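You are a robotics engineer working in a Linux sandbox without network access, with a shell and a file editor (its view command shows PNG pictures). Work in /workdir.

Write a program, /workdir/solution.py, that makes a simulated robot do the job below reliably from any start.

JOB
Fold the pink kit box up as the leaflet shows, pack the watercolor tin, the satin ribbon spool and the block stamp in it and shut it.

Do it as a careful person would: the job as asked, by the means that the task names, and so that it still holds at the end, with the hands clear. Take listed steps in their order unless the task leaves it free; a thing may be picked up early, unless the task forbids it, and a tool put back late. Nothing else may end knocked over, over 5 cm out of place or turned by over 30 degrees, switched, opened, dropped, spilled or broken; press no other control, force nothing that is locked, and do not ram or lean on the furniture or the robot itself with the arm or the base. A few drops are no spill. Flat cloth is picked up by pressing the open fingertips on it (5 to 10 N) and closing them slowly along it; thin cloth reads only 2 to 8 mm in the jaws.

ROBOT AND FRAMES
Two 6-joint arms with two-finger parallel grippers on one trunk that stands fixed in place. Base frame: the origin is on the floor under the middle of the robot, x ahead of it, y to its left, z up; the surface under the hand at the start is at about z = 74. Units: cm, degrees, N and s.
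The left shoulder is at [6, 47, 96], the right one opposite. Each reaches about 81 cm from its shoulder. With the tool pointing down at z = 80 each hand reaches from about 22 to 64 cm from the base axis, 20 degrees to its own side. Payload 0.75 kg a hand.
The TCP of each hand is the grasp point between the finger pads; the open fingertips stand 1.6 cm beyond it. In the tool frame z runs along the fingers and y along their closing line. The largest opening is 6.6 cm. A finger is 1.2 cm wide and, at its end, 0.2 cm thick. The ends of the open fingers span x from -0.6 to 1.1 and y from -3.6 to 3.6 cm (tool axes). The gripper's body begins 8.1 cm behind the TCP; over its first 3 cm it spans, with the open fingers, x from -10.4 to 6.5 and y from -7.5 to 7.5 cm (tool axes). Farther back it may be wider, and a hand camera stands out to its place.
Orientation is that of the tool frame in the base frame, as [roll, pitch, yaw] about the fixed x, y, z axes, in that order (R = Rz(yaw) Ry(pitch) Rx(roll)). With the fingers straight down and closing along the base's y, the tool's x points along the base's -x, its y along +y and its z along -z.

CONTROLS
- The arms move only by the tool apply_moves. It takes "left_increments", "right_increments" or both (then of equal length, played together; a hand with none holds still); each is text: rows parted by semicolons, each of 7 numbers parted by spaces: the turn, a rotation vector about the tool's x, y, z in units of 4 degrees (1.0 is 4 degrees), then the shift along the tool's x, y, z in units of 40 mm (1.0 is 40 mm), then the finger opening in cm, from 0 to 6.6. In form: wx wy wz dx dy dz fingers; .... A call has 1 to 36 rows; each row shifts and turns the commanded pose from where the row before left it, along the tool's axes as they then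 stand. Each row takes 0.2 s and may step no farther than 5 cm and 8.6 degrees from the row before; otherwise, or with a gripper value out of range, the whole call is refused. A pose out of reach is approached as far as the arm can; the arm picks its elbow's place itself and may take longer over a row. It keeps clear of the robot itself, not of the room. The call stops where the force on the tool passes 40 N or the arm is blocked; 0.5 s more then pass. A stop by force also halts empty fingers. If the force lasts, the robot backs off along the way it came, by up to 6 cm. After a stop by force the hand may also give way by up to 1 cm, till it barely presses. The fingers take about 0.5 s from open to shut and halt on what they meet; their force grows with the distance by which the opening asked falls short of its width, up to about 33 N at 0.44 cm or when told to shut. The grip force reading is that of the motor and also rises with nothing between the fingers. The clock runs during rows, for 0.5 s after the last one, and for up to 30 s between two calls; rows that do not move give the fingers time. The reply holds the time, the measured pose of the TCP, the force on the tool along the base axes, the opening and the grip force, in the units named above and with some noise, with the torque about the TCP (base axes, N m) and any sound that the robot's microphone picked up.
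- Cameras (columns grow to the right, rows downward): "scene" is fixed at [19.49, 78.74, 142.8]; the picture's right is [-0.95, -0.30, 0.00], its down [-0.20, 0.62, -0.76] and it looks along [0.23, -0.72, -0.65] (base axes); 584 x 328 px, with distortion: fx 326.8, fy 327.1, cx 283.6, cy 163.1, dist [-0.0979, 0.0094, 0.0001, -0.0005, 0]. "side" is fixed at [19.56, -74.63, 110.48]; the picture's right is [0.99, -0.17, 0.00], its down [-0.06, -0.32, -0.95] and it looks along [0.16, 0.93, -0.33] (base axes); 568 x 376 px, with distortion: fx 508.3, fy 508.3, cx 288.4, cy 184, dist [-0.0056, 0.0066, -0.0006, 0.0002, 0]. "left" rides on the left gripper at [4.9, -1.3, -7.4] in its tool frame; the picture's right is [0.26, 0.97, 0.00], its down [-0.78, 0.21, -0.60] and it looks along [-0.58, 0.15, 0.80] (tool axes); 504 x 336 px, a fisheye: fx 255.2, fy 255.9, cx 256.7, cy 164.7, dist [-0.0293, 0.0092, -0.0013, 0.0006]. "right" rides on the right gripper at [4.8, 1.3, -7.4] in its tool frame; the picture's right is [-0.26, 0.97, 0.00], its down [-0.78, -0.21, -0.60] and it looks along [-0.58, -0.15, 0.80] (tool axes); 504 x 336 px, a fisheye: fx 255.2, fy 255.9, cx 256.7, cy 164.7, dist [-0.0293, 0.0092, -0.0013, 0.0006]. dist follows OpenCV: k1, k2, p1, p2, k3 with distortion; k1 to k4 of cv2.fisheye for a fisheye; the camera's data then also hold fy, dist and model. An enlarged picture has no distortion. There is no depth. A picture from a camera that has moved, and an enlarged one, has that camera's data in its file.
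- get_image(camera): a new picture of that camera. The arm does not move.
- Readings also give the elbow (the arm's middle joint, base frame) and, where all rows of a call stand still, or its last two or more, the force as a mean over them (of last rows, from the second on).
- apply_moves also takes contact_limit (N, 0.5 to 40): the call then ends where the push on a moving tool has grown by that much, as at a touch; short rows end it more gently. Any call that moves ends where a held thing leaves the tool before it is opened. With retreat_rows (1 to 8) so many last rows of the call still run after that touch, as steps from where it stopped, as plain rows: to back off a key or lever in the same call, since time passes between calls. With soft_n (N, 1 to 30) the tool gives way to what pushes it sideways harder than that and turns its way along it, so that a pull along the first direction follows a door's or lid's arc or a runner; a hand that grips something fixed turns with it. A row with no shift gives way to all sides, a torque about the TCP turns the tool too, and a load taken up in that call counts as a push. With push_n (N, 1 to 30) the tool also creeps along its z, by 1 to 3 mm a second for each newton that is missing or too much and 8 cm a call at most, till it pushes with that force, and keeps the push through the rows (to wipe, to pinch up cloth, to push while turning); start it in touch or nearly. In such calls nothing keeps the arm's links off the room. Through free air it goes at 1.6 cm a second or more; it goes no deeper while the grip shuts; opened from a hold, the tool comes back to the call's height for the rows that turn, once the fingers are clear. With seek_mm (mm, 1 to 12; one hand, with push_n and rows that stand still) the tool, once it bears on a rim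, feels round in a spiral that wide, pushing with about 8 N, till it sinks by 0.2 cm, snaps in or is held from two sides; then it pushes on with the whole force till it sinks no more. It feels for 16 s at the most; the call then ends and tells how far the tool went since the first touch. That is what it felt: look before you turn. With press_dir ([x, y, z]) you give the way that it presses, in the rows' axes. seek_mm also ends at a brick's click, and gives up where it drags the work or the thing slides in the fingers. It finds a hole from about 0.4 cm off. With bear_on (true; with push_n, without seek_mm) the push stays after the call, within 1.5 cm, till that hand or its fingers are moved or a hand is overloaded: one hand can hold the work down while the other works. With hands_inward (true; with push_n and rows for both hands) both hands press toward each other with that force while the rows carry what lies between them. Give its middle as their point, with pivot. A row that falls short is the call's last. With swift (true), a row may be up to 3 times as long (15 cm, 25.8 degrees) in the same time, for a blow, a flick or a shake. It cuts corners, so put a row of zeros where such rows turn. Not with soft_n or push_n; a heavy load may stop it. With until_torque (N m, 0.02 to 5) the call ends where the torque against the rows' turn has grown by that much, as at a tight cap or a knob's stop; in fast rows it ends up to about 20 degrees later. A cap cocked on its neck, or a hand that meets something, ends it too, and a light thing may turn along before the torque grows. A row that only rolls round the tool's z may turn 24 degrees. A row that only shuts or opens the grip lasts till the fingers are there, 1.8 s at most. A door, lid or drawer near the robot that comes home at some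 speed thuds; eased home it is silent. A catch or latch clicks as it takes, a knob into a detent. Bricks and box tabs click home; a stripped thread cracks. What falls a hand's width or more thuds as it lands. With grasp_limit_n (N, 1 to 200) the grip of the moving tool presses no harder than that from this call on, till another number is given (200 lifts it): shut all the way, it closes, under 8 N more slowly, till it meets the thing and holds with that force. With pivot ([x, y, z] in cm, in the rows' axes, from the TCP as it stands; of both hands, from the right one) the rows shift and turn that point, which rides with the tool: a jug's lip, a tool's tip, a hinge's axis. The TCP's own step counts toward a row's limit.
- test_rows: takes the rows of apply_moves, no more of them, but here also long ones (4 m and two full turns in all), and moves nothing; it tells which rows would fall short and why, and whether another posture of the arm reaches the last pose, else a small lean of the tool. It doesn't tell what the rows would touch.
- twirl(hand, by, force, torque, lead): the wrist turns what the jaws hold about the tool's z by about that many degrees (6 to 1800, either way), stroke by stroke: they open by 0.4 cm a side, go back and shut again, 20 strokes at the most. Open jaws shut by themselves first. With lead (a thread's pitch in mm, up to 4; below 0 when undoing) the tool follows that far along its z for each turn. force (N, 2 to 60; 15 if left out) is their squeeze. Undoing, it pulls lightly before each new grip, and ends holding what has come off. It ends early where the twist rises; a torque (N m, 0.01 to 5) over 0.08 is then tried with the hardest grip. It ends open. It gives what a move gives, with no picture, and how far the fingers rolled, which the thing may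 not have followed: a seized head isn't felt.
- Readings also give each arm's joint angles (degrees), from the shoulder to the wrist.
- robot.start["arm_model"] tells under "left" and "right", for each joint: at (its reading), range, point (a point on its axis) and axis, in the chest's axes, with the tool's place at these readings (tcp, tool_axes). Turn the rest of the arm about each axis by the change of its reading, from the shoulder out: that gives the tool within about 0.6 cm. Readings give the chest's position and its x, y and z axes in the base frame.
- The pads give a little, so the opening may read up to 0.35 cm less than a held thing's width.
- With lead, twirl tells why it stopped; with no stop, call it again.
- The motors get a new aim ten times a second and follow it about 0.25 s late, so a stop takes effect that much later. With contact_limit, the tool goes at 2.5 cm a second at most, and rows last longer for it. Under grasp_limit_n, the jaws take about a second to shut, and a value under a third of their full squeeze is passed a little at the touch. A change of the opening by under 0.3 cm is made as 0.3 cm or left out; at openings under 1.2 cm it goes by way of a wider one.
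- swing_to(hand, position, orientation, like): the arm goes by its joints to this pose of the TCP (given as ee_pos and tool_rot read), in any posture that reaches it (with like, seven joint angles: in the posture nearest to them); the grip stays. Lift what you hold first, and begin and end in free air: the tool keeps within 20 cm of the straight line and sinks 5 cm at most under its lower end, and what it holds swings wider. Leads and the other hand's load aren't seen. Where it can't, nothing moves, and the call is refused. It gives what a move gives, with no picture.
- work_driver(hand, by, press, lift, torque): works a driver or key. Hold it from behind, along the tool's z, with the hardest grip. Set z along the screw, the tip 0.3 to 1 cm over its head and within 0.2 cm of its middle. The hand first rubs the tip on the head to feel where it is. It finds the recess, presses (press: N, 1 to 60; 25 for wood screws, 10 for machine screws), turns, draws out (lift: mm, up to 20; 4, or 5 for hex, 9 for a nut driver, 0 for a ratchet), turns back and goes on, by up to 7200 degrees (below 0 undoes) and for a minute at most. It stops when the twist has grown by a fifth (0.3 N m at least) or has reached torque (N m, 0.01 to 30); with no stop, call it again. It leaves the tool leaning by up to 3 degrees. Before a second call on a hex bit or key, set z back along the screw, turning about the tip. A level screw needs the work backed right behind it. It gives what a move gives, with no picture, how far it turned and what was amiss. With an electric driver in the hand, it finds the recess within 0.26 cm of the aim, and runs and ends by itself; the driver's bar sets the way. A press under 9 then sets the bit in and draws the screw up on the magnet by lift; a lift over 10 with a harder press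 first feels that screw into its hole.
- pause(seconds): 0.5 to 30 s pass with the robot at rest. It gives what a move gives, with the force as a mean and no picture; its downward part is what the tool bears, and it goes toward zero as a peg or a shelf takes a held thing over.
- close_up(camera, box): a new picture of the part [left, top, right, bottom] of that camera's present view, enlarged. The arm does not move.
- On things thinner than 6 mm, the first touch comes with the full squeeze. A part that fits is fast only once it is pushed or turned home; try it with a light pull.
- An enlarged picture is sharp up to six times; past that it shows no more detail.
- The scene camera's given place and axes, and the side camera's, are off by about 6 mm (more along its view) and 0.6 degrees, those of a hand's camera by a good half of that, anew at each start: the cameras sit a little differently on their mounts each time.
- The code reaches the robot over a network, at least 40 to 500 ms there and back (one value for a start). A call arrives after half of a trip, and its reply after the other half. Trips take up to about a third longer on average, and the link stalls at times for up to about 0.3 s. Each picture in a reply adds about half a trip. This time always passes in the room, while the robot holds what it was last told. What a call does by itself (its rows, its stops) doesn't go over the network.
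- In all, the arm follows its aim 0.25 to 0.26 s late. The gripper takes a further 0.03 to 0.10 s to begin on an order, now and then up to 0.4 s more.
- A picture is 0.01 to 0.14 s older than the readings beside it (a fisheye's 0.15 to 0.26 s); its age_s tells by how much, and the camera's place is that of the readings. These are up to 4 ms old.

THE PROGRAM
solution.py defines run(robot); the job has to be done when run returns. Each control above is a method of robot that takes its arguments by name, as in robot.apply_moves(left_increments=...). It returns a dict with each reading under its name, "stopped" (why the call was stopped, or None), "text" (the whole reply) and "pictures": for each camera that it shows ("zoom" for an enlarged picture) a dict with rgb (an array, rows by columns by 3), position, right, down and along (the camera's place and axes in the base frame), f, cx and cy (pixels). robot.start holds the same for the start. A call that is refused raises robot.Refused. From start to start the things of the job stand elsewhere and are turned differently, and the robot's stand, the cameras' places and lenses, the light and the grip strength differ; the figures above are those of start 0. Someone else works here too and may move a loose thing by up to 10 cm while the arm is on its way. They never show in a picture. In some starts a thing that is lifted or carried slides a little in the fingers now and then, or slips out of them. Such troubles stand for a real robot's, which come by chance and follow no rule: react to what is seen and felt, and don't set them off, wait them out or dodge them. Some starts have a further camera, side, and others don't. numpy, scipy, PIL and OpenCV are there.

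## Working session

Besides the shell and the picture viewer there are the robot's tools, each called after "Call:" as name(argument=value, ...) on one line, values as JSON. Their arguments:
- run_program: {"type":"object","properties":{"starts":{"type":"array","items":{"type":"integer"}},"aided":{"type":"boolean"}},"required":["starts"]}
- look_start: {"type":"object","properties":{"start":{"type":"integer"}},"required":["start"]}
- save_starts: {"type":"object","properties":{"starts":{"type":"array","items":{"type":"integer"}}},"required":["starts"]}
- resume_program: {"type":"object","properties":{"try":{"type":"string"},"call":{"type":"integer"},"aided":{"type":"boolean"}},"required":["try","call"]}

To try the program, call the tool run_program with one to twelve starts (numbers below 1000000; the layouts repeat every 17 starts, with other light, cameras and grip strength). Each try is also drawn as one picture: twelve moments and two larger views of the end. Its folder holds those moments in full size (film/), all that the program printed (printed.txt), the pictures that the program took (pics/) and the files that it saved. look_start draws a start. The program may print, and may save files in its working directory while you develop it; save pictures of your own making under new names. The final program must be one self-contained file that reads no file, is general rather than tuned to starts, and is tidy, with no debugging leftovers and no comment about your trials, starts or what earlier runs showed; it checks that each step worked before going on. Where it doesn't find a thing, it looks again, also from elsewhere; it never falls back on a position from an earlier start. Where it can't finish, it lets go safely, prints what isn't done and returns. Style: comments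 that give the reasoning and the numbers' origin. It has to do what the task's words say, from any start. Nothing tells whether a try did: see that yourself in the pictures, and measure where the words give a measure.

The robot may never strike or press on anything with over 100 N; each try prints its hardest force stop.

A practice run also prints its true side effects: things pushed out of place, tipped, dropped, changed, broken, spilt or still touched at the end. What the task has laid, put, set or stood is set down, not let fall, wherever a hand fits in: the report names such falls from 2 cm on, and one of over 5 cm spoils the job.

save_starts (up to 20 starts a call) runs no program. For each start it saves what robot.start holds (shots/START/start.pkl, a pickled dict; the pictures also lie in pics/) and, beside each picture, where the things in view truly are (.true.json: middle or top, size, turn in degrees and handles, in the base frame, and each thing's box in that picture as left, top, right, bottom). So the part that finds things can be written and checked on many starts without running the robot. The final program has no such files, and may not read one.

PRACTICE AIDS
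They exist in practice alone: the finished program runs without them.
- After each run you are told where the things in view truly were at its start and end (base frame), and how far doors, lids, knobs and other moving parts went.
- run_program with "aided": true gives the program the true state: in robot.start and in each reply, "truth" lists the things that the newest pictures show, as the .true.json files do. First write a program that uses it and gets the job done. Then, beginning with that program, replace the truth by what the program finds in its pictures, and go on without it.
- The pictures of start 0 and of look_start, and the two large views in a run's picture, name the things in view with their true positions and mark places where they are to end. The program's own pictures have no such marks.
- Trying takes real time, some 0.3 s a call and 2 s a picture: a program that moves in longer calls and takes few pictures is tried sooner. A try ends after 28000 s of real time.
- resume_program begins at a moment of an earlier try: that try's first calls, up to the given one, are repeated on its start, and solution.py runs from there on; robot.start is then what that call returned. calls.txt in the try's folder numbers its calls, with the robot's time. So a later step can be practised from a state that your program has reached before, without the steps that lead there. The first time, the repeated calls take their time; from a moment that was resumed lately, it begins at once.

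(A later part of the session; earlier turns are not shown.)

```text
truly, parts that move: pink kit box left side turns from 90 (shut) to 0 (open) degrees: -0 at the start, -0.2 to 160.3 on the way, 90.7 at the end; pink kit box left front ear turns from 90 (shut) to 0 (open) degrees: -0 at the start, -75.4 to 151.5 on the way, 89.6 at the end; pink kit box front wall turns from 90 (shut) to 0 (open) degrees: -0 at the start, -0.1 to 90.5 on the way, 89.6 at the end; pink kit box wall top turns from 90 (shut) to 0 (open) degrees: -0 at the start, -0 to 97.2 on the way, 87.3 at the end; pink kit box left back ear turns from 90 (shut) to 0 (open) degrees: 0 at the start, -75.4 to 151.1 on the way, 89.5 at the end; pink kit box back wall turns from 90 (shut) to 0 (open) degrees: -0 at the start, -1.8 to 90.4 on the way, 88 at the end; pink kit box inner wall turns from 90 (shut) to 0 (open) degrees: -0 at the start, -0 to 109.7 on the way, 92.1 at the end; pink kit box right side turns from 90 (shut) to 0 (open) degrees: -0 at the start, -0 to 160.6 on the way, 91.1 at the end

start 241: the program ran to its end; ended at 1026 s after 510 calls; force stops 0; side effects: none; picture: runs/102_start241/film.png
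truly, at the start (base frame, cm): pink kit box middle [39.8, 20.8, 74.1], turned -6.0 degrees; watercolor tin middle [38.8, -8.4, 74.8], turned 122.0 degrees; pink kit box inside top [39.8, 20.9, 74.3], turned -6.0 degrees; satin ribbon spool middle [57.6, -9.4, 74.8], turned -13.0 degrees; block stamp middle [33.0, -29.0, 74.8], turned 132.0 degrees; pink kit box front wall middle [38.7, 10.0, 74.1], turned to -0.0 degrees (shut 90.0, open 0.0); pink kit box wall top middle [38.3, 6.5, 74.1], turned to -0.0 degrees (shut 90.0, open 0.0); pink kit box left side middle [28.1, 22.0, 74.1], turned to -0.0 degrees (shut 90.0, open 0.0); pink kit box left front ear middle [27.0, 11.8, 74.1], turned to -0.0 degrees (shut 90.0, open 0.0); pink kit box inner wall middle [37.9, 3.1, 74.1], turned to -0.0 degrees (shut 90.0, open 0.0); pink kit box right side middle [51.6, 19.5, 74.1], turned to -0.0 degrees (shut 90.0, open 0.0); pink kit box right front ear middle [50.5, 9.3, 74.1], turned to -0.0 degrees (shut 90.0, open 0.0); pink kit box back wall middle [41.0, 31.5, 74.1], turned to -0.0 degrees (shut 90.0, open 0.0); pink kit box left back ear middle [29.2, 32.2, 74.1], turned to 0.0 degrees (shut 90.0, open 0.0); pink kit box right back ear middle [52.6, 29.7, 74.1], turned to 0.0 degrees (shut 90.0, open 0.0); pink kit box lid middle [42.0, 41.8, 74.1], turned to 0.0 degrees (shut 90.0, open 0.0)
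truly, at the end (base frame, cm): pink kit box middle [39.0, -3.7, 74.1], turned 0.0 degrees; watercolor tin middle [36.2, -3.6, 75.1], turned 90.0 degrees; pink kit box inside top [39.0, -3.5, 74.3], turned 0.0 degrees; satin ribbon spool middle [41.8, -0.1, 75.1], turned 56.0 degrees; block stamp middle [41.7, -6.2, 75.1], turned -90.0 degrees; pink kit box wall top middle [39.0, -11.0, 80.5], turned to 88.3 degrees (shut 90.0, open 0.0); pink kit box left front ear middle [33.3, -11.0, 77.3], turned to 89.6 degrees (shut 90.0, open 0.0); pink kit box front wall middle [39.0, -11.3, 77.3], turned to 89.6 degrees (shut 90.0, open 0.0); pink kit box lid flap middle [39.0, -10.2, 77.8], turned to 87.9 degrees (shut 90.0, open 0.0); pink kit box inner wall middle [39.0, -10.6, 77.4], turned to 91.0 degrees (shut 90.0, open 0.0); pink kit box right front ear middle [44.6, -11.0, 77.2], turned to 89.6 degrees (shut 90.0, open 0.0); pink kit box lid middle [38.9, -2.9, 80.4], turned to 92.0 degrees (shut 90.0, open 0.0); pink kit box left lid wing middle [30.8, -3.3, 78.1], turned to 91.8 degrees (shut 90.0, open 0.0); pink kit box left side middle [30.3, -3.7, 77.3], turned to 90.2 degrees (shut 90.0, open 0.0); pink kit box right lid wing middle [46.9, -3.2, 78.1], turned to 95.4 degrees (shut 90.0, open 0.0); pink kit box right side middle [47.5, -3.6, 77.3], turned to 91.1 degrees (shut 90.0, open 0.0)
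truly, parts that move: pink kit box front wall turns from 90 (shut) to 0 (open) degrees: -0 at the start, -0.1 to 90.5 on the way, 89.6 at the end; pink kit box wall top turns from 90 (shut) to 0 (open) degrees: -0 at the start, -0.1 to 97.2 on the way, 88.3 at the end; pink kit box left side turns from 90 (shut) to 0 (open) degrees: -0 at the start, -0 to 160.2 on the way, 90.2 at the end; pink kit box left front ear turns from 90 (shut) to 0 (open) degrees: -0 at the start, -75 to 150 on the way, 89.6 at the end; pink kit box inner wall turns from 90 (shut) to 0 (open) degrees: -0 at the start, -0 to 109.9 on the way, 91 at the end; pink kit box right side turns from 90 (shut) to 0 (open) degrees: -0 at the start, -0 to 160.5 on the way, 91.1 at the end; pink kit box right front ear turns from 90 (shut) to 0 (open) degrees: -0 at the start, -76.2 to 153.3 on the way, 89.6 at the end; pink kit box back wall turns from 90 (shut) to 0 (open) degrees: -0 at the start, -1.9 to 90.4 on the way, 88 at the end

start 294: the program ran to its end; ended at 1052 s after 480 calls; force stops 1, the hardest at 40 N; side effects: none; picture: runs/102_start294/film.png
truly, at the start (base frame, cm): pink kit box middle [38.0, 11.0, 74.1], turned 1.0 degrees; watercolor tin middle [38.4, -21.9, 74.8], turned 172.0 degrees; pink kit box inside top [38.0, 11.2, 74.3], turned 1.0 degrees; satin ribbon spool middle [53.6, -11.0, 74.8], turned -19.0 degrees; block stamp middle [56.0, -22.8, 74.8], turned -151.0 degrees; pink kit box inner wall middle [38.3, -6.8, 74.1], turned to -0.0 degrees (shut 90.0, open 0.0); pink kit box left side middle [26.2, 10.8, 74.1], turned to -0.0 degrees (shut 90.0, open 0.0); pink kit box wall top middle [38.3, -3.3, 74.1], turned to -0.0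 degrees (shut 90.0, open 0.0); pink kit box left front ear middle [26.4, 0.5, 74.1], turned to -0.0 degrees (shut 90.0, open 0.0); pink kit box left back ear middle [26.0, 21.0, 74.1], turned to 0.0 degrees (shut 90.0, open 0.0); pink kit box front wall middle [38.2, 0.2, 74.1], turned to -0.0 degrees (shut 90.0, open 0.0); pink kit box back wall middle [37.8, 21.8, 74.1], turned to -0.0 degrees (shut 90.0, open 0.0); pink kit box right front ear middle [50.0, 1.0, 74.1], turned to -0.0 degrees (shut 90.0, open 0.0); pink kit box left lid wing middle [27.0, 32.3, 74.1], turned to 0.0 degrees (shut 90.0, open 0.0); pink kit box right side middle [49.8, 11.2, 74.1], turned to -0.0 degrees (shut 90.0, open 0.0); pink kit box lid middle [37.6, 32.1, 74.1], turned to 0.0 degrees (shut 90.0, open 0.0)
truly, at the end (base frame, cm): pink kit box middle [39.1, -3.9, 74.1], turned 0.0 degrees; watercolor tin middle [36.4, -3.8, 75.1], turned -91.0 degrees; pink kit box inside top [39.1, -3.7, 74.3], turned 0.0 degrees; satin ribbon spool middle [41.8, -0.8, 75.1], turned 51.0 degrees; block stamp middle [42.1, -6.5, 75.1], turned -90.0 degrees; pink kit box wall top middle [39.1, -11.3, 80.5], turned to 84.6 degrees (shut 90.0, open 0.0); pink kit box left front ear middle [33.5, -11.3, 77.3], turned to 89.6 degrees (shut 90.0, open 0.0); pink kit box front wall middle [39.1, -11.6, 77.3], turned to 89.6 degrees (shut 90.0, open 0.0); pink kit box inner wall middle [39.1, -10.9, 77.4], turned to 94.7 degrees (shut 90.0, open 0.0); pink kit box lid flap middle [39.1, -10.4, 77.6], turned to 87.3 degrees (shut 90.0, open 0.0); pink kit box right front ear middle [44.8, -11.2, 77.3], turned to 89.6 degrees (shut 90.0, open 0.0); pink kit box lid middle [39.1, -3.2, 80.4], turned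 to 92.6 degrees (shut 90.0, open 0.0); pink kit box left lid wing middle [31.1, -3.5, 78.0], turned to 94.4 degrees (shut 90.0, open 0.0); pink kit box left side middle [30.5, -3.9, 77.3], turned to 90.5 degrees (shut 90.0, open 0.0); pink kit box right lid wing middle [47.1, -3.5, 78.0], turned to 95.8 degrees (shut 90.0, open 0.0); pink kit box right side middle [47.7, -3.9, 77.3], turned to 90.7 degrees (shut 90.0, open 0.0)
truly, parts that move: pink kit box inner wall turns from 90 (shut) to 0 (open) degrees: -0 at the start, -0 to 109.5 on the way, 94.7 at the end; pink kit box left side turns from 90 (shut) to 0 (open) degrees: -0 at the start, -0 to 159.8 on the way, 90.5 at the end; pink kit box wall top turns from 90 (shut) to 0 (open) degrees: -0 at the start, -0 to 97 on the way, 84.6 at the end; pink kit box left front ear turns from 90 (shut) to 0 (open) degrees: -0 at the start, -74 to 152.9 on the way, 89.6 at the end; pink kit box left back ear turns from 90 (shut) to 0 (open) degrees: 0 at the start, -72.7 to 154.8 on the way, 89.5 at the end; pink kit box front wall turns from 90 (shut) to 0 (open) degrees: -0 at the start, -0.1 to 90.4 on the way, 89.6 at the end; pink kit box back wall turns from 90 (shut) to 0 (open) degrees: -0 at the start, -1.9 to 90.4 on the way, 88 at the end; pink kit box right front ear turns from 90 (shut) to 0 (open) degrees: -0 at the start, -76.1 to 152.4 on the way, 89.6 at the end

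start 258: the program ran to its end; ended at 1126 s after 481 calls; force stops 0; side effects: none; picture: runs/102_start258/film.png
truly, at the start (base frame, cm): pink kit box middle [39.8, 20.7, 74.1], turned -6.0 degrees; watercolor tin middle [38.8, -8.5, 74.8], turned 122.0 degrees; pink kit box inside top [39.8, 20.9, 74.3], turned -6.0 degrees; satin ribbon spool middle [57.6, -9.4, 74.8], turned -13.0 degrees; block stamp middle [33.0, -29.0, 74.8], turned 132.0 degrees; pink kit box inner wall middle [38.0, 3.1, 74.1], turned to -0.0 degrees (shut 90.0, open 0.0); pink kit box left front ear middle [27.0, 11.8, 74.1], turned to -0.0 degrees (shut 90.0, open 0.0); pink kit box wall top middle [38.3, 6.5, 74.1], turned to -0.0 degrees (shut 90.0, open 0.0); pink kit box front wall middle [38.7, 10.0, 74.1], turned to -0.0 degrees (shut 90.0, open 0.0); pink kit box left side middle [28.1, 22.0, 74.1], turned to -0.0 degrees (shut 90.0, open 0.0); pink kit box right front ear middle [50.5, 9.3, 74.1], turned to -0.0 degrees (shut 90.0, open 0.0); pink kit box left back ear middle [29.2, 32.2, 74.1], turned to 0.0 degrees (shut 90.0, open 0.0); pink kit box right side middle [51.6, 19.5, 74.1], turned to -0.0 degrees (shut 90.0, open 0.0); pink kit box back wall middle [41.0, 31.5, 74.1], turned to -0.0 degrees (shut 90.0, open 0.0)
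truly, at the end (base frame, cm): pink kit box middle [39.0, -3.6, 74.1], turned 1.0 degrees; watercolor tin middle [36.2, -3.5, 75.1], turned 91.0 degrees; pink kit box inside top [39.0, -3.5, 74.3], turned 1.0 degrees; satin ribbon spool middle [41.8, -0.1, 75.1], turned 58.0 degrees; block stamp middle [41.9, -6.4, 75.1], turned -89.0 degrees; pink kit box wall top middle [39.1, -11.0, 80.5], turned to 88.7 degrees (shut 90.0, open 0.0); pink kit box left front ear middle [33.4, -11.1, 77.3], turned to 89.6 degrees (shut 90.0, open 0.0); pink kit box front wall middle [39.1, -11.3, 77.3], turned to 89.6 degrees (shut 90.0, open 0.0); pink kit box lid flap middle [39.1, -10.2, 77.7], turned to 87.7 degrees (shut 90.0, open 0.0); pink kit box inner wall middle [39.1, -10.6, 77.4], turned to 90.6 degrees (shut 90.0, open 0.0); pink kit box right front ear middle [44.7, -10.9, 77.2], turned to 89.6 degrees (shut 90.0, open 0.0); pink kit box lid middle [39.0, -2.9, 80.4], turned to 92.1 degrees (shut 90.0, open 0.0); pink kit box left lid wing middle [30.9, -3.4, 78.0], turned to 94.2 degrees (shut 90.0, open 0.0); pink kit box left side middle [30.4, -3.8, 77.3], turned to 90.8 degrees (shut 90.0, open 0.0); pink kit box right lid wing middle [46.8, -3.2, 78.1], turned to 99.3 degrees (shut 90.0, open 0.0); pink kit box right side middle [47.6, -3.5, 77.3], turned to 91.0 degrees (shut 90.0, open 0.0)
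truly, parts that move: pink kit box inner wall turns from 90 (shut) to 0 (open) degrees: -0 at the start, -0 to 110 on the way, 90.6 at the end; pink kit box left front ear turns from 90 (shut) to 0 (open) degrees: -0 at the start, -72.7 to 152.8 on the way, 89.6 at the end; pink kit box wall top turns from 90 (shut) to 0 (open) degrees: -0 at the start, -0.6 to 97.1 on the way, 88.7 at the end; pink kit box front wall turns from 90 (shut) to 0 (open) degrees: -0 at the start, -0.1 to 90.6 on the way, 89.6 at the end; pink kit box left side turns from 90 (shut) to 0 (open) degrees: -0 at the start, -0 to 159.4 on the way, 90.8 at the end; pink kit box right front ear turns from 90 (shut) to 0 (open) degrees: -0 at the start, -76 to 151.6 on the way, 89.6 at the end; pink kit box left back ear turns from 90 (shut) to 0 (open) degrees: 0 at the start, -72.7 to 150.3 on the way, 89.5 at the end; pink kit box right side turns from 90 (shut) to 0 (open) degrees: -0 at the start, -0 to 160.5 on the way, 91 at the end

start 306: the program ran to its end; ended at 922 s after 433 calls; force stops 0; side effects: none; picture: runs/102_start306/film.png
truly, at the start (base frame, cm): pink kit box middle [34.3, 12.3, 74.1], turned 0.0 degrees; watercolor tin middle [30.4, -16.0, 74.8], turned 59.0 degrees; pink kit box inside top [34.3, 12.5, 74.3], turned 0.0 degrees; satin ribbon spool middle [50.9, -9.7, 74.8], turned -133.0 degrees; block stamp middle [52.4, -24.3, 74.8], turned -85.0 degrees; pink kit box front wall middle [34.3, 1.5, 74.1], turned to -0.0 degrees (shut 90.0, open 0.0); pink kit box wall top middle [34.3, -2.0, 74.1], turned to -0.0 degrees (shut 90.0, open 0.0); pink kit box left side middle [22.5, 12.3, 74.1], turned to -0.0 degrees (shut 90.0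, open 0.0); pink kit box right side middle [46.1, 12.3, 74.1], turned to -0.0 degrees (shut 90.0, open 0.0); pink kit box left front ear middle [22.5, 2.0, 74.1], turned to -0.0 degrees (shut 90.0, open 0.0); pink kit box right front ear middle [46.1, 2.0, 74.1], turned to -0.0 degrees (shut 90.0, open 0.0); pink kit box back wall middle [34.3, 23.1, 74.1], turned to -0.0 degrees (shut 90.0, open 0.0); pink kit box inner wall middle [34.3, -5.5, 74.1], turned to -0.0 degrees (shut 90.0, open 0.0); pink kit box left back ear middle [22.5, 22.6, 74.1], turned to 0.0 degrees (shut 90.0, open 0.0); pink kit box right back ear middle [46.1, 22.6, 74.1], turned to 0.0 degrees (shut 90.0, open 0.0); pink kit box lid middle [34.3, 33.4, 74.1], turned to -0.0 degrees (shut 90.0, open 0.0)
truly, at the end (base frame, cm): pink kit box middle [39.3, -3.4, 74.1], turned 0.0 degrees; watercolor tin middle [36.7, -3.1, 75.1], turned 90.0 degrees; pink kit box inside top [39.3, -3.2, 74.3], turned 0.0 degrees; satin ribbon spool middle [42.2, 0.2, 75.1], turned -63.0 degrees; block stamp middle [42.5, -6.2, 75.1], turned -89.0 degrees; pink kit box wall top middle [39.4, -10.7, 80.5], turned to 86.3 degrees (shut 90.0, open 0.0); pink kit box left front ear middle [33.7, -10.7, 77.3], turned to 89.6 degrees (shut 90.0, open 0.0); pink kit box front wall middle [39.4, -11.1, 77.3], turned to 89.6 degrees (shut 90.0, open 0.0); pink kit box inner wall middle [39.4, -10.4, 77.4], turned to 93.0 degrees (shut 90.0, open 0.0); pink kit box lid flap middle [39.4, -9.9, 77.6], turned to 87.2 degrees (shut 90.0, open 0.0); pink kit box right front ear middle [45.0, -10.7, 77.3], turned to 89.6 degrees (shut 90.0, open 0.0); pink kit box lid middle [39.3, -2.7, 80.4], turned to 92.7 degrees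 (shut 90.0, open 0.0); pink kit box left lid wing middle [31.4, -3.0, 78.0], turned to 95.3 degrees (shut 90.0, open 0.0); pink kit box left side middle [30.7, -3.4, 77.3], turned to 90.9 degrees (shut 90.0, open 0.0); pink kit box right lid wing middle [47.3, -3.0, 78.0], turned to 96.0 degrees (shut 90.0, open 0.0); pink kit box right side middle [48.0, -3.4, 77.3], turned to 90.6 degrees (shut 90.0, open 0.0)
truly, parts that move: pink kit box front wall turns from 90 (shut) to 0 (open) degrees: -0 at the start, -0.1 to 90.4 on the way, 89.6 at the end; pink kit box wall top turns from 90 (shut) to 0 (open) degrees: -0 at the start, -0.1 to 97.1 on the way, 86.3 at the end; pink kit box left side turns from 90 (shut) to 0 (open) degrees: -0 at the start, -0 to 159.3 on the way, 90.9 at the end; pink kit box right side turns from 90 (shut) to 0 (open) degrees: -0 at the start, -0 to 160.5 on the way, 90.6 at the end; pink kit box left front ear turns from 90 (shut) to 0 (open) degrees: -0 at the start, -72.2 to 153 on the way, 89.6 at the end; pink kit box right front ear turns from 90 (shut) to 0 (open) degrees: -0 at the start, -76.1 to 152 on the way, 89.6 at the end; pink kit box back wall turns from 90 (shut) to 0 (open) degrees: -0 at the start, -1.9 to 90.4 on the way, 88.1 at the end; pink kit box inner wall turns from 90 (shut) to 0 (open) degrees: -0 at the start, -0 to 109.6 on the way, 93 at the end

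start 307: the program ran to its end; ended at 1112 s after 525 calls; force stops 0; side effects: none; picture: runs/102_start307/film.png
truly, at the start (base frame, cm): pink kit box middle [37.3, 11.4, 74.1], turned -25.0 degrees; watercolor tin middle [34.4, -20.7, 74.8], turned 73.0 degrees; pink kit box inside top [37.4, 11.6, 74.3], turned -25.0 degrees; satin ribbon spool middle [57.6, -26.6, 74.8], turned 1.0 degrees; block stamp middle [44.9, -19.6, 74.8], turned 173.0 degrees; pink kit box inner wall middle [29.9, -4.7, 74.1], turned to -0.0 degrees (shut 90.0, open 0.0); pink kit box right front ear middle [43.7, -2.8, 74.1], turned to -0.0 degrees (shut 90.0, open 0.0); pink kit box wall top middle [31.3, -1.6, 74.1], turned to -0.0 degrees (shut 90.0, open 0.0); pink kit box left front ear middle [22.3, 7.0, 74.1], turned to -0.0 degrees (shut 90.0, open 0.0); pink kit box front wall middle [32.8, 1.6, 74.1], turned to -0.0 degrees (shut 90.0, open 0.0); pink kit box left side middle [26.6, 16.4, 74.1], turned to -0.0 degrees (shut 90.0, open 0.0); pink kit box left back ear middle [30.9, 25.7, 74.1], turned to 0.0 degrees (shut 90.0, open 0.0); pink kit box right side middle [48.0, 6.5, 74.1], turned to -0.0 degrees (shut 90.0, open 0.0); pink kit box back wall middle [41.8, 21.3, 74.1], turned to -0.0 degrees (shut 90.0, open 0.0); pink kit box right back ear middle [52.3, 15.8, 74.1], turned to 0.0 degrees (shut 90.0, open 0.0); pink kit box left lid wing middle [36.7, 35.4, 74.1], turned to 0.0 degrees (shut 90.0, open 0.0)
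truly, at the end (base frame, cm): pink kit box middle [39.1, -3.7, 74.1], turned 0.0 degrees; watercolor tin middle [36.7, -3.4, 75.1], turned 91.0 degrees; pink kit box inside top [39.1, -3.5, 74.3], turned 0.0 degrees; satin ribbon spool middle [41.9, 0.0, 75.1], turned 72.0 degrees; block stamp middle [42.4, -6.3, 75.1], turned -90.0 degrees; pink kit box wall top middle [39.1, -11.0, 80.5], turned to 82.8 degrees (shut 90.0, open 0.0); pink kit box left front ear middle [33.5, -11.1, 77.2], turned to 89.6 degrees (shut 90.0, open 0.0); pink kit box front wall middle [39.1, -11.4, 77.3], turned to 89.6 degrees (shut 90.0, open 0.0); pink kit box inner wall middle [39.1, -10.7, 77.4], turned to 96.5 degrees (shut 90.0, open 0.0); pink kit box lid flap middle [39.1, -10.2, 77.7], turned to 87.7 degrees (shut 90.0, open 0.0); pink kit box right front ear middle [44.7, -11.0, 77.2], turned to 89.6 degrees (shut 90.0, open 0.0); pink kit box lid middle [39.1, -3.0, 80.4], turned to 92.2 degrees (shut 90.0, open 0.0); pink kit box left lid wing middle [31.2, -3.4, 78.1], turned to 97.3 degrees (shut 90.0, open 0.0); pink kit box left side middle [30.5, -3.7, 77.3], turned to 91.0 degrees (shut 90.0, open 0.0); pink kit box right lid wing middle [47.1, -3.3, 78.0], turned to 93.1 degrees (shut 90.0, open 0.0); pink kit box right side middle [47.7, -3.7, 77.3], turned to 91.2 degrees (shut 90.0, open 0.0)
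truly, parts that move: pink kit box inner wall turns from 90 (shut) to 0 (open) degrees: -0 at the start, -0 to 109.6 on the way, 96.5 at the end; pink kit box right front ear turns from 90 (shut) to 0 (open) degrees: -0 at the start, -76.4 to 154.5 on the way, 89.6 at the end; pink kit box wall top turns from 90 (shut) to 0 (open) degrees: -0 at the start, -0 to 96.9 on the way, 82.8 at the end; pink kit box left front ear turns from 90 (shut) to 0 (open) degrees: -0 at the start, -72.3 to 149.9 on the way, 89.6 at the end; pink kit box front wall turns from 90 (shut) to 0 (open) degrees: -0 at the start, -0.1 to 90.6 on the way, 89.6 at the end; pink kit box left side turns from 90 (shut) to 0 (open) degrees: -0 at the start, -0 to 159.3 on the way, 91 at the end; pink kit box left back ear turns from 90 (shut) to 0 (open) degrees: 0 at the start, -72.3 to 152.5 on the way, 89.5 at the end; pink kit box right side turns from 90 (shut) to 0 (open) degrees: -0 at the start, -0 to 160.6 on the way, 91.2 at the end

start 308: the program ran to its end; ended at 1034 s after 478 calls; force stops 0; side effects: none; picture: runs/102_start308/film.png
truly, at the start (base frame, cm): pink kit box middle [40.9, 20.8, 74.1], turned 12.0 degrees; watercolor tin middle [52.5, -16.2, 74.8], turned -168.0 degrees; pink kit box inside top [40.9, 21.0, 74.3], turned 12.0 degrees; satin ribbon spool middle [45.8, -6.5, 74.8], turned 116.0 degrees; block stamp middle [63.5, 11.0, 74.8], turned -95.0 degrees; pink kit box back wall middle [38.7, 31.4, 74.1], turned to -0.0 degrees (shut 90.0, open 0.0); pink kit box right back ear middle [50.4, 33.2, 74.1], turned to 0.0 degrees (shut 90.0, open 0.0); pink kit box lid middle [36.7, 41.5, 74.1], turned to -0.0 degrees (shut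 90.0, open 0.0); pink kit box right lid wing middle [47.0, 44.0, 74.1], turned to 0.0 degrees (shut 90.0, open 0.0); pink kit box right side middle [52.5, 23.2, 74.1], turned to -0.0 degrees (shut 90.0, open 0.0); pink kit box left back ear middle [27.3, 28.5, 74.1], turned to 0.0 degrees (shut 90.0, open 0.0); pink kit box left front ear middle [31.4, 8.4, 74.1], turned to -0.0 degrees (shut 90.0, open 0.0); pink kit box left lid wing middle [26.2, 39.7, 74.1], turned to 0.0 degrees (shut 90.0, open 0.0); pink kit box lid flap middle [34.7, 51.1, 74.1], turned to -0.0 degrees (shut 90.0, open 0.0); pink kit box left side middle [29.3, 18.4, 74.1], turned to -0.0 degrees (shut 90.0, open 0.0); pink kit box inner wall middle [44.5, 3.4, 74.1], turned to -0.0 degrees (shut 90.0, open 0.0)
truly, at the end (base frame, cm): pink kit box middle [39.5, -3.7, 74.1], turned 0.0 degrees; watercolor tin middle [36.7, -3.9, 75.1], turned -91.0 degrees; pink kit box inside top [39.5, -3.6, 74.3], turned 0.0 degrees; satin ribbon spool middle [42.0, -0.1, 75.1], turned -24.0 degrees; block stamp middle [42.7, -6.4, 75.1], turned -90.0 degrees; pink kit box wall top middle [39.5, -11.1, 80.5], turned to 84.8 degrees (shut 90.0, open 0.0); pink kit box left front ear middle [33.8, -11.1, 77.3], turned to 89.6 degrees (shut 90.0, open 0.0); pink kit box front wall middle [39.5, -11.4, 77.3], turned to 89.6 degrees (shut 90.0, open 0.0); pink kit box inner wall middle [39.5, -10.7, 77.4], turned to 94.6 degrees (shut 90.0, open 0.0); pink kit box lid flap middle [39.5, -10.3, 77.6], turned to 87.3 degrees (shut 90.0, open 0.0); pink kit box right front ear middle [45.2, -11.1, 77.3], turned to 89.6 degrees (shut 90.0, open 0.0); pink kit box lid middle [39.4, -3.0, 80.4], turned to 92.6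 degrees (shut 90.0, open 0.0); pink kit box left lid wing middle [31.5, -3.4, 78.0], turned to 95.7 degrees (shut 90.0, open 0.0); pink kit box left side middle [30.8, -3.8, 77.3], turned to 90.8 degrees (shut 90.0, open 0.0); pink kit box right lid wing middle [47.3, -3.3, 78.0], turned to 97.4 degrees (shut 90.0, open 0.0); pink kit box right side middle [48.1, -3.7, 77.3], turned to 90.4 degrees (shut 90.0, open 0.0)
truly, parts that move: pink kit box back wall turns from 90 (shut) to 0 (open) degrees: -0 at the start, -1.9 to 90.4 on the way, 88.1 at the end; pink kit box right back ear turns from 90 (shut) to 0 (open) degrees: 0 at the start, -73.1 to 151.8 on the way, 89.5 at the end; pink kit box lid turns from 90 (shut) to 0 (open) degrees: -0 at the start, -1.5 to 92.6 on the way, 92.6 at the end; pink kit box right lid wing turns from 90 (shut) to 0 (open) degrees: 0 at the start, 0 to 165.2 on the way, 97.4 at the end; pink kit box right side turns from 90 (shut) to 0 (open) degrees: -0 at the start, -0 to 160.6 on the way, 90.4 at the end; pink kit box left back ear turns from 90 (shut) to 0 (open) degrees: 0 at the start, -73.5 to 153.6 on the way, 89.5 at the end; pink kit box left front ear turns from 90 (shut) to 0 (open) degrees: -0 at the start, -73.6 to 154.1 on the way, 89.6 at the end; pink kit box left lid wing turns from 90 (shut) to 0 (open) degrees: 0 at the start, 0 to 162.5 on the way, 95.7 at the end

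start 309: the program ran to its end; ended at 1121 s after 480 calls; force stops 0; side effects: none; picture: runs/102_start309/film.png
truly, at the start (base frame, cm): pink kit box middle [39.8, 20.7, 74.1], turned -6.0 degrees; watercolor tin middle [38.8, -8.5, 74.8], turned 122.0 degrees; pink kit box inside top [39.8, 20.9, 74.3], turned -6.0 degrees; satin ribbon spool middle [57.6, -9.4, 74.8], turned -13.0 degrees; block stamp middle [33.0, -29.0, 74.8], turned 132.0 degrees; pink kit box inner wall middle [38.0, 3.1, 74.1], turned to -0.0 degrees (shut 90.0, open 0.0); pink kit box wall top middle [38.3, 6.5, 74.1], turned to -0.0 degrees (shut 90.0, open 0.0); pink kit box left front ear middle [27.0, 11.8, 74.1], turned to -0.0 degrees (shut 90.0, open 0.0); pink kit box left side middle [28.1, 22.0, 74.1], turned to -0.0 degrees (shut 90.0, open 0.0); pink kit box front wall middle [38.7, 10.0, 74.1], turned to -0.0 degrees (shut 90.0, open 0.0); pink kit box right front ear middle [50.5, 9.3, 74.1], turned to -0.0 degrees (shut 90.0, open 0.0); pink kit box left back ear middle [29.2, 32.2, 74.1], turned to 0.0 degrees (shut 90.0, open 0.0); pink kit box back wall middle [41.0, 31.5, 74.1], turned to -0.0 degrees (shut 90.0, open 0.0); pink kit box right side middle [51.6, 19.5, 74.1], turned to -0.0 degrees (shut 90.0, open 0.0)
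truly, at the end (base frame, cm): pink kit box middle [38.9, -3.6, 74.1], turned 1.0 degrees; watercolor tin middle [36.4, -3.6, 75.1], turned 91.0 degrees; pink kit box inside top [38.9, -3.4, 74.3], turned 1.0 degrees; satin ribbon spool middle [41.9, 0.0, 75.1], turned 57.0 degrees; block stamp middle [41.8, -6.3, 75.1], turned -88.0 degrees; pink kit box wall top middle [39.0, -10.9, 80.5], turned to 87.4 degrees (shut 90.0, open 0.0); pink kit box left front ear middle [33.3, -11.0, 77.3], turned to 89.6 degrees (shut 90.0, open 0.0); pink kit box front wall middle [39.0, -11.2, 77.3], turned to 89.6 degrees (shut 90.0, open 0.0); pink kit box inner wall middle [39.0, -10.5, 77.4], turned to 91.9 degrees (shut 90.0, open 0.0); pink kit box lid flap middle [39.0, -10.1, 77.4], turned to 86.4 degrees (shut 90.0, open 0.0); pink kit box right front ear middle [44.7, -10.8, 77.3], turned to 89.6 degrees (shut 90.0, open 0.0); pink kit box lid middle [38.9, -2.9, 80.3], turned to 93.5 degrees (shut 90.0, open 0.0); pink kit box left lid wing middle [30.9, -3.2, 77.9], turned to 96.2 degrees (shut 90.0, open 0.0); pink kit box left side middle [30.3, -3.7, 77.3], turned to 90.9 degrees (shut 90.0, open 0.0); pink kit box right lid wing middle [46.7, -3.0, 77.9], turned to 100.0 degrees (shut 90.0, open 0.0); pink kit box right side middle [47.5, -3.4, 77.3], turned to 89.8 degrees (shut 90.0, open 0.0)
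truly, parts that move: pink kit box inner wall turns from 90 (shut) to 0 (open) degrees: -0 at the start, -0 to 110.6 on the way, 91.9 at the end; pink kit box wall top turns from 90 (shut) to 0 (open) degrees: -0 at the start, -0 to 97 on the way, 87.4 at the end; pink kit box left front ear turns from 90 (shut) to 0 (open) degrees: -0 at the start, -75.9 to 152.9 on the way, 89.6 at the end; pink kit box left side turns from 90 (shut) to 0 (open) degrees: -0 at the start, -0 to 160.4 on the way, 90.9 at the end; pink kit box front wall turns from 90 (shut) to 0 (open) degrees: -0 at the start, -0.1 to 90.5 on the way, 89.6 at the end; pink kit box right front ear turns from 90 (shut) to 0 (open) degrees: -0 at the start, -76.3 to 152.4 on the way, 89.6 at the end; pink kit box left back ear turns from 90 (shut) to 0 (open) degrees: 0 at the start, -74.6 to 151.9 on the way, 89.5 at the end; pink kit box back wall turns from 90 (shut) to 0 (open) degrees: -0 at the start, -1.8 to 90.4 on the way, 88.1 at the end

start 310: the program ran to its end; ended at 1056 s after 434 calls; force stops 0; side effects: none; picture: runs/102_start310/film.png
truly, at the start (base frame, cm): pink kit box middle [40.0, 17.1, 74.1], turned -1.0 degrees; watercolor tin middle [35.5, -28.4, 74.8], turned -122.0 degrees; pink kit box inside top [40.0, 17.3, 74.3], turned -1.0 degrees; satin ribbon spool middle [40.8, -12.3, 74.8], turned 35.0 degrees; block stamp middle [59.0, -21.4, 74.8], turned 18.0 degrees; pink kit box left front ear middle [28.0, 7.0, 74.1], turned to -0.0 degrees (shut 90.0, open 0.0); pink kit box left side middle [28.2, 17.3, 74.1], turned to -0.0 degrees (shut 90.0, open 0.0); pink kit box inner wall middle [39.7, -0.7, 74.1], turned to -0.0 degrees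 (shut 90.0, open 0.0); pink kit box front wall middle [39.8, 6.3, 74.1], turned to -0.0 degrees (shut 90.0, open 0.0); pink kit box wall top middle [39.7, 2.8, 74.1], turned to -0.0 degrees (shut 90.0, open 0.0); pink kit box left back ear middle [28.4, 27.6, 74.1], turned to 0.0 degrees (shut 90.0, open 0.0); pink kit box back wall middle [40.2, 27.9, 74.1], turned to -0.0 degrees (shut 90.0, open 0.0); pink kit box right front ear middle [51.6, 6.6, 74.1], turned to -0.0 degrees (shut 90.0, open 0.0); pink kit box right side middle [51.8, 16.9, 74.1], turned to -0.0 degrees (shut 90.0, open 0.0); pink kit box left lid wing middle [29.8, 38.8, 74.1], turned to 0.0 degrees (shut 90.0, open 0.0)
truly, at the end (base frame, cm): pink kit box middle [39.2, -3.0, 74.1], turned 2.0 degrees; watercolor tin middle [36.4, -2.8, 75.1], turned -89.0 degrees; pink kit box inside top [39.2, -2.8, 74.3], turned 2.0 degrees; satin ribbon spool middle [42.0, 0.5, 75.1], turned 106.0 degrees; block stamp middle [42.2, -5.7, 75.1], turned 92.0 degrees; pink kit box wall top middle [39.4, -10.3, 80.5], turned to 84.3 degrees (shut 90.0, open 0.0); pink kit box left front ear middle [33.7, -10.5, 77.2], turned to 89.6 degrees (shut 90.0, open 0.0); pink kit box front wall middle [39.4, -10.7, 77.3], turned to 89.6 degrees (shut 90.0, open 0.0); pink kit box inner wall middle [39.4, -10.0, 77.4], turned to 95.0 degrees (shut 90.0, open 0.0); pink kit box lid flap middle [39.4, -9.5, 77.1], turned to 85.6 degrees (shut 90.0, open 0.0); pink kit box right front ear middle [45.0, -10.2, 77.2], turned to 89.6 degrees (shut 90.0, open 0.0); pink kit box lid middle [39.2, -2.3, 80.1], turned to 94.3 degrees (shut 90.0, open 0.0); pink kit box left lid wing middle [31.3, -2.8, 77.8], turned to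 97.4 degrees (shut 90.0, open 0.0); pink kit box left side middle [30.6, -3.2, 77.3], turned to 91.2 degrees (shut 90.0, open 0.0); pink kit box right lid wing middle [47.1, -2.3, 77.8], turned to 96.7 degrees (shut 90.0, open 0.0); pink kit box right side middle [47.8, -2.8, 77.3], turned to 91.2 degrees (shut 90.0, open 0.0)
truly, parts that move: pink kit box left front ear turns from 90 (shut) to 0 (open) degrees: -0 at the start, -74 to 151.9 on the way, 89.6 at the end; pink kit box left side turns from 90 (shut) to 0 (open) degrees: -0 at the start, -0 to 159.8 on the way, 91.2 at the end; pink kit box inner wall turns from 90 (shut) to 0 (open) degrees: -0 at the start, -0 to 109.6 on the way, 95 at the end; pink kit box front wall turns from 90 (shut) to 0 (open) degrees: -0 at the start, -0.1 to 90.4 on the way, 89.6 at the end; pink kit box wall top turns from 90 (shut) to 0 (open) degrees: -0 at the start, -0 to 97.3 on the way, 84.3 at the end; pink kit box left back ear turns from 90 (shut) to 0 (open) degrees: 0 at the start, -74 to 153.7 on the way, 89.5 at the end; pink kit box back wall turns from 90 (shut) to 0 (open) degrees: -0 at the start, -1.9 to 90.4 on the way, 88.1 at the end; pink kit box right front ear turns from 90 (shut) to 0 (open) degrees: -0 at the start, -76.9 to 153.9 on the way, 89.6 at the end

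start 311: the program ran to its end; ended at 990 s after 431 calls; force stops 0; side effects: none; picture: runs/102_start311/film.png
truly, at the start (base frame, cm): pink kit box middle [38.0, 11.0, 74.1], turned 1.0 degrees; watercolor tin middle [38.4, -21.9, 74.8], turned 172.0 degrees; pink kit box inside top [38.0, 11.2, 74.3], turned 1.0 degrees; satin ribbon spool middle [53.6, -10.9, 74.8], turned -19.0 degrees; block stamp middle [56.0, -22.8, 74.8], turned -151.0 degrees; pink kit box left side middle [26.2, 10.8, 74.1], turned to -0.0 degrees (shut 90.0, open 0.0); pink kit box left back ear middle [26.0, 21.0, 74.1], turned to 0.0 degrees (shut 90.0, open 0.0); pink kit box back wall middle [37.8, 21.8, 74.1], turned to -0.0 degrees (shut 90.0, open 0.0); pink kit box left front ear middle [26.4, 0.5, 74.1], turned to -0.0 degrees (shut 90.0, open 0.0); pink kit box front wall middle [38.2, 0.2, 74.1], turned to -0.0 degrees (shut 90.0, open 0.0); pink kit box wall top middle [38.3, -3.3, 74.1], turned to -0.0 degrees (shut 90.0, open 0.0); pink kit box right side middle [49.8, 11.3, 74.1], turned to -0.0 degrees (shut 90.0, open 0.0); pink kit box right back ear middle [49.6, 21.5, 74.1], turned to 0.0 degrees (shut 90.0, open 0.0); pink kit box inner wall middle [38.3, -6.7, 74.1], turned to -0.0 degrees (shut 90.0, open 0.0); pink kit box lid middle [37.5, 32.1, 74.1], turned to 0.0 degrees (shut 90.0, open 0.0); pink kit box left lid wing middle [26.9, 32.3, 74.1], turned to 0.0 degrees (shut 90.0, open 0.0)
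truly, at the end (base frame, cm): pink kit box middle [39.0, -4.0, 74.1], turned 1.0 degrees; pink kit box wall top middle [39.1, -11.4, 80.5], turned to 85.8 degrees (shut 90.0, open 0.0); pink kit box left front ear middle [33.5, -11.4, 77.3], turned to 89.6 degrees (shut 90.0, open 0.0); pink kit box front wall middle [39.1, -11.7, 77.3], turned to 89.6 degrees (shut 90.0, open 0.0); pink kit box inner wall middle [39.1, -11.0, 77.4], turned to 93.5 degrees (shut 90.0, open 0.0); pink kit box lid flap middle [39.1, -10.5, 77.6], turned to 87.4 degrees (shut 90.0, open 0.0); pink kit box lid middle [39.0, -3.3, 80.4], turned to 92.5 degrees (shut 90.0, open 0.0); pink kit box left lid wing middle [31.0, -3.7, 78.0], turned to 94.8 degrees (shut 90.0, open 0.0); pink kit box left side middle [30.4, -4.1, 77.3], turned to 90.9 degrees (shut 90.0, open 0.0); pink kit box right lid wing middle [46.9, -3.6, 78.0], turned to 97.5 degrees (shut 90.0, open 0.0); pink kit box right side middle [47.7, -3.9, 77.3], turned to 90.7 degrees (shut 90.0, open 0.0); pink kit box left back ear middle [33.3, 3.3, 77.3], turned to 89.5 degrees (shut 90.0, open 0.0); pink kit box back wall middle [39.0, 3.7, 77.3], turned to 88.0 degrees (shut 90.0, open 0.0); box leaflet middle [73.5, 17.0, 87.3], turned -97.0 degrees
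truly, parts that move: pink kit box left side turns from 90 (shut) to 0 (open) degrees: -0 at the start, -0 to 160.1 on the way, 90.9 at the end; pink kit box left back ear turns from 90 (shut) to 0 (open) degrees: 0 at the start, -74.1 to 154.6 on the way, 89.5 at the end; pink kit box back wall turns from 90 (shut) to 0 (open) degrees: -0 at the start, -1.9 to 90.4 on the way, 88 at the end; pink kit box left front ear turns from 90 (shut) to 0 (open) degrees: -0 at the start, -74.8 to 150.3 on the way, 89.6 at the end; pink kit box front wall turns from 90 (shut) to 0 (open) degrees: -0 at the start, -0.1 to 90.4 on the way, 89.6 at the end; pink kit box wall top turns from 90 (shut) to 0 (open) degrees: -0 at the start, -0.1 to 97.7 on the way, 85.8 at the end; pink kit box right side turns from 90 (shut) to 0 (open) degrees: -0 at the start, -0 to 160.7 on the way, 90.7 at the end; pink kit box right back ear turns from 90 (shut) to 0 (open) degrees: 0 at the start, -76.6 to 150.8 on the way, 89.5 at the end
```

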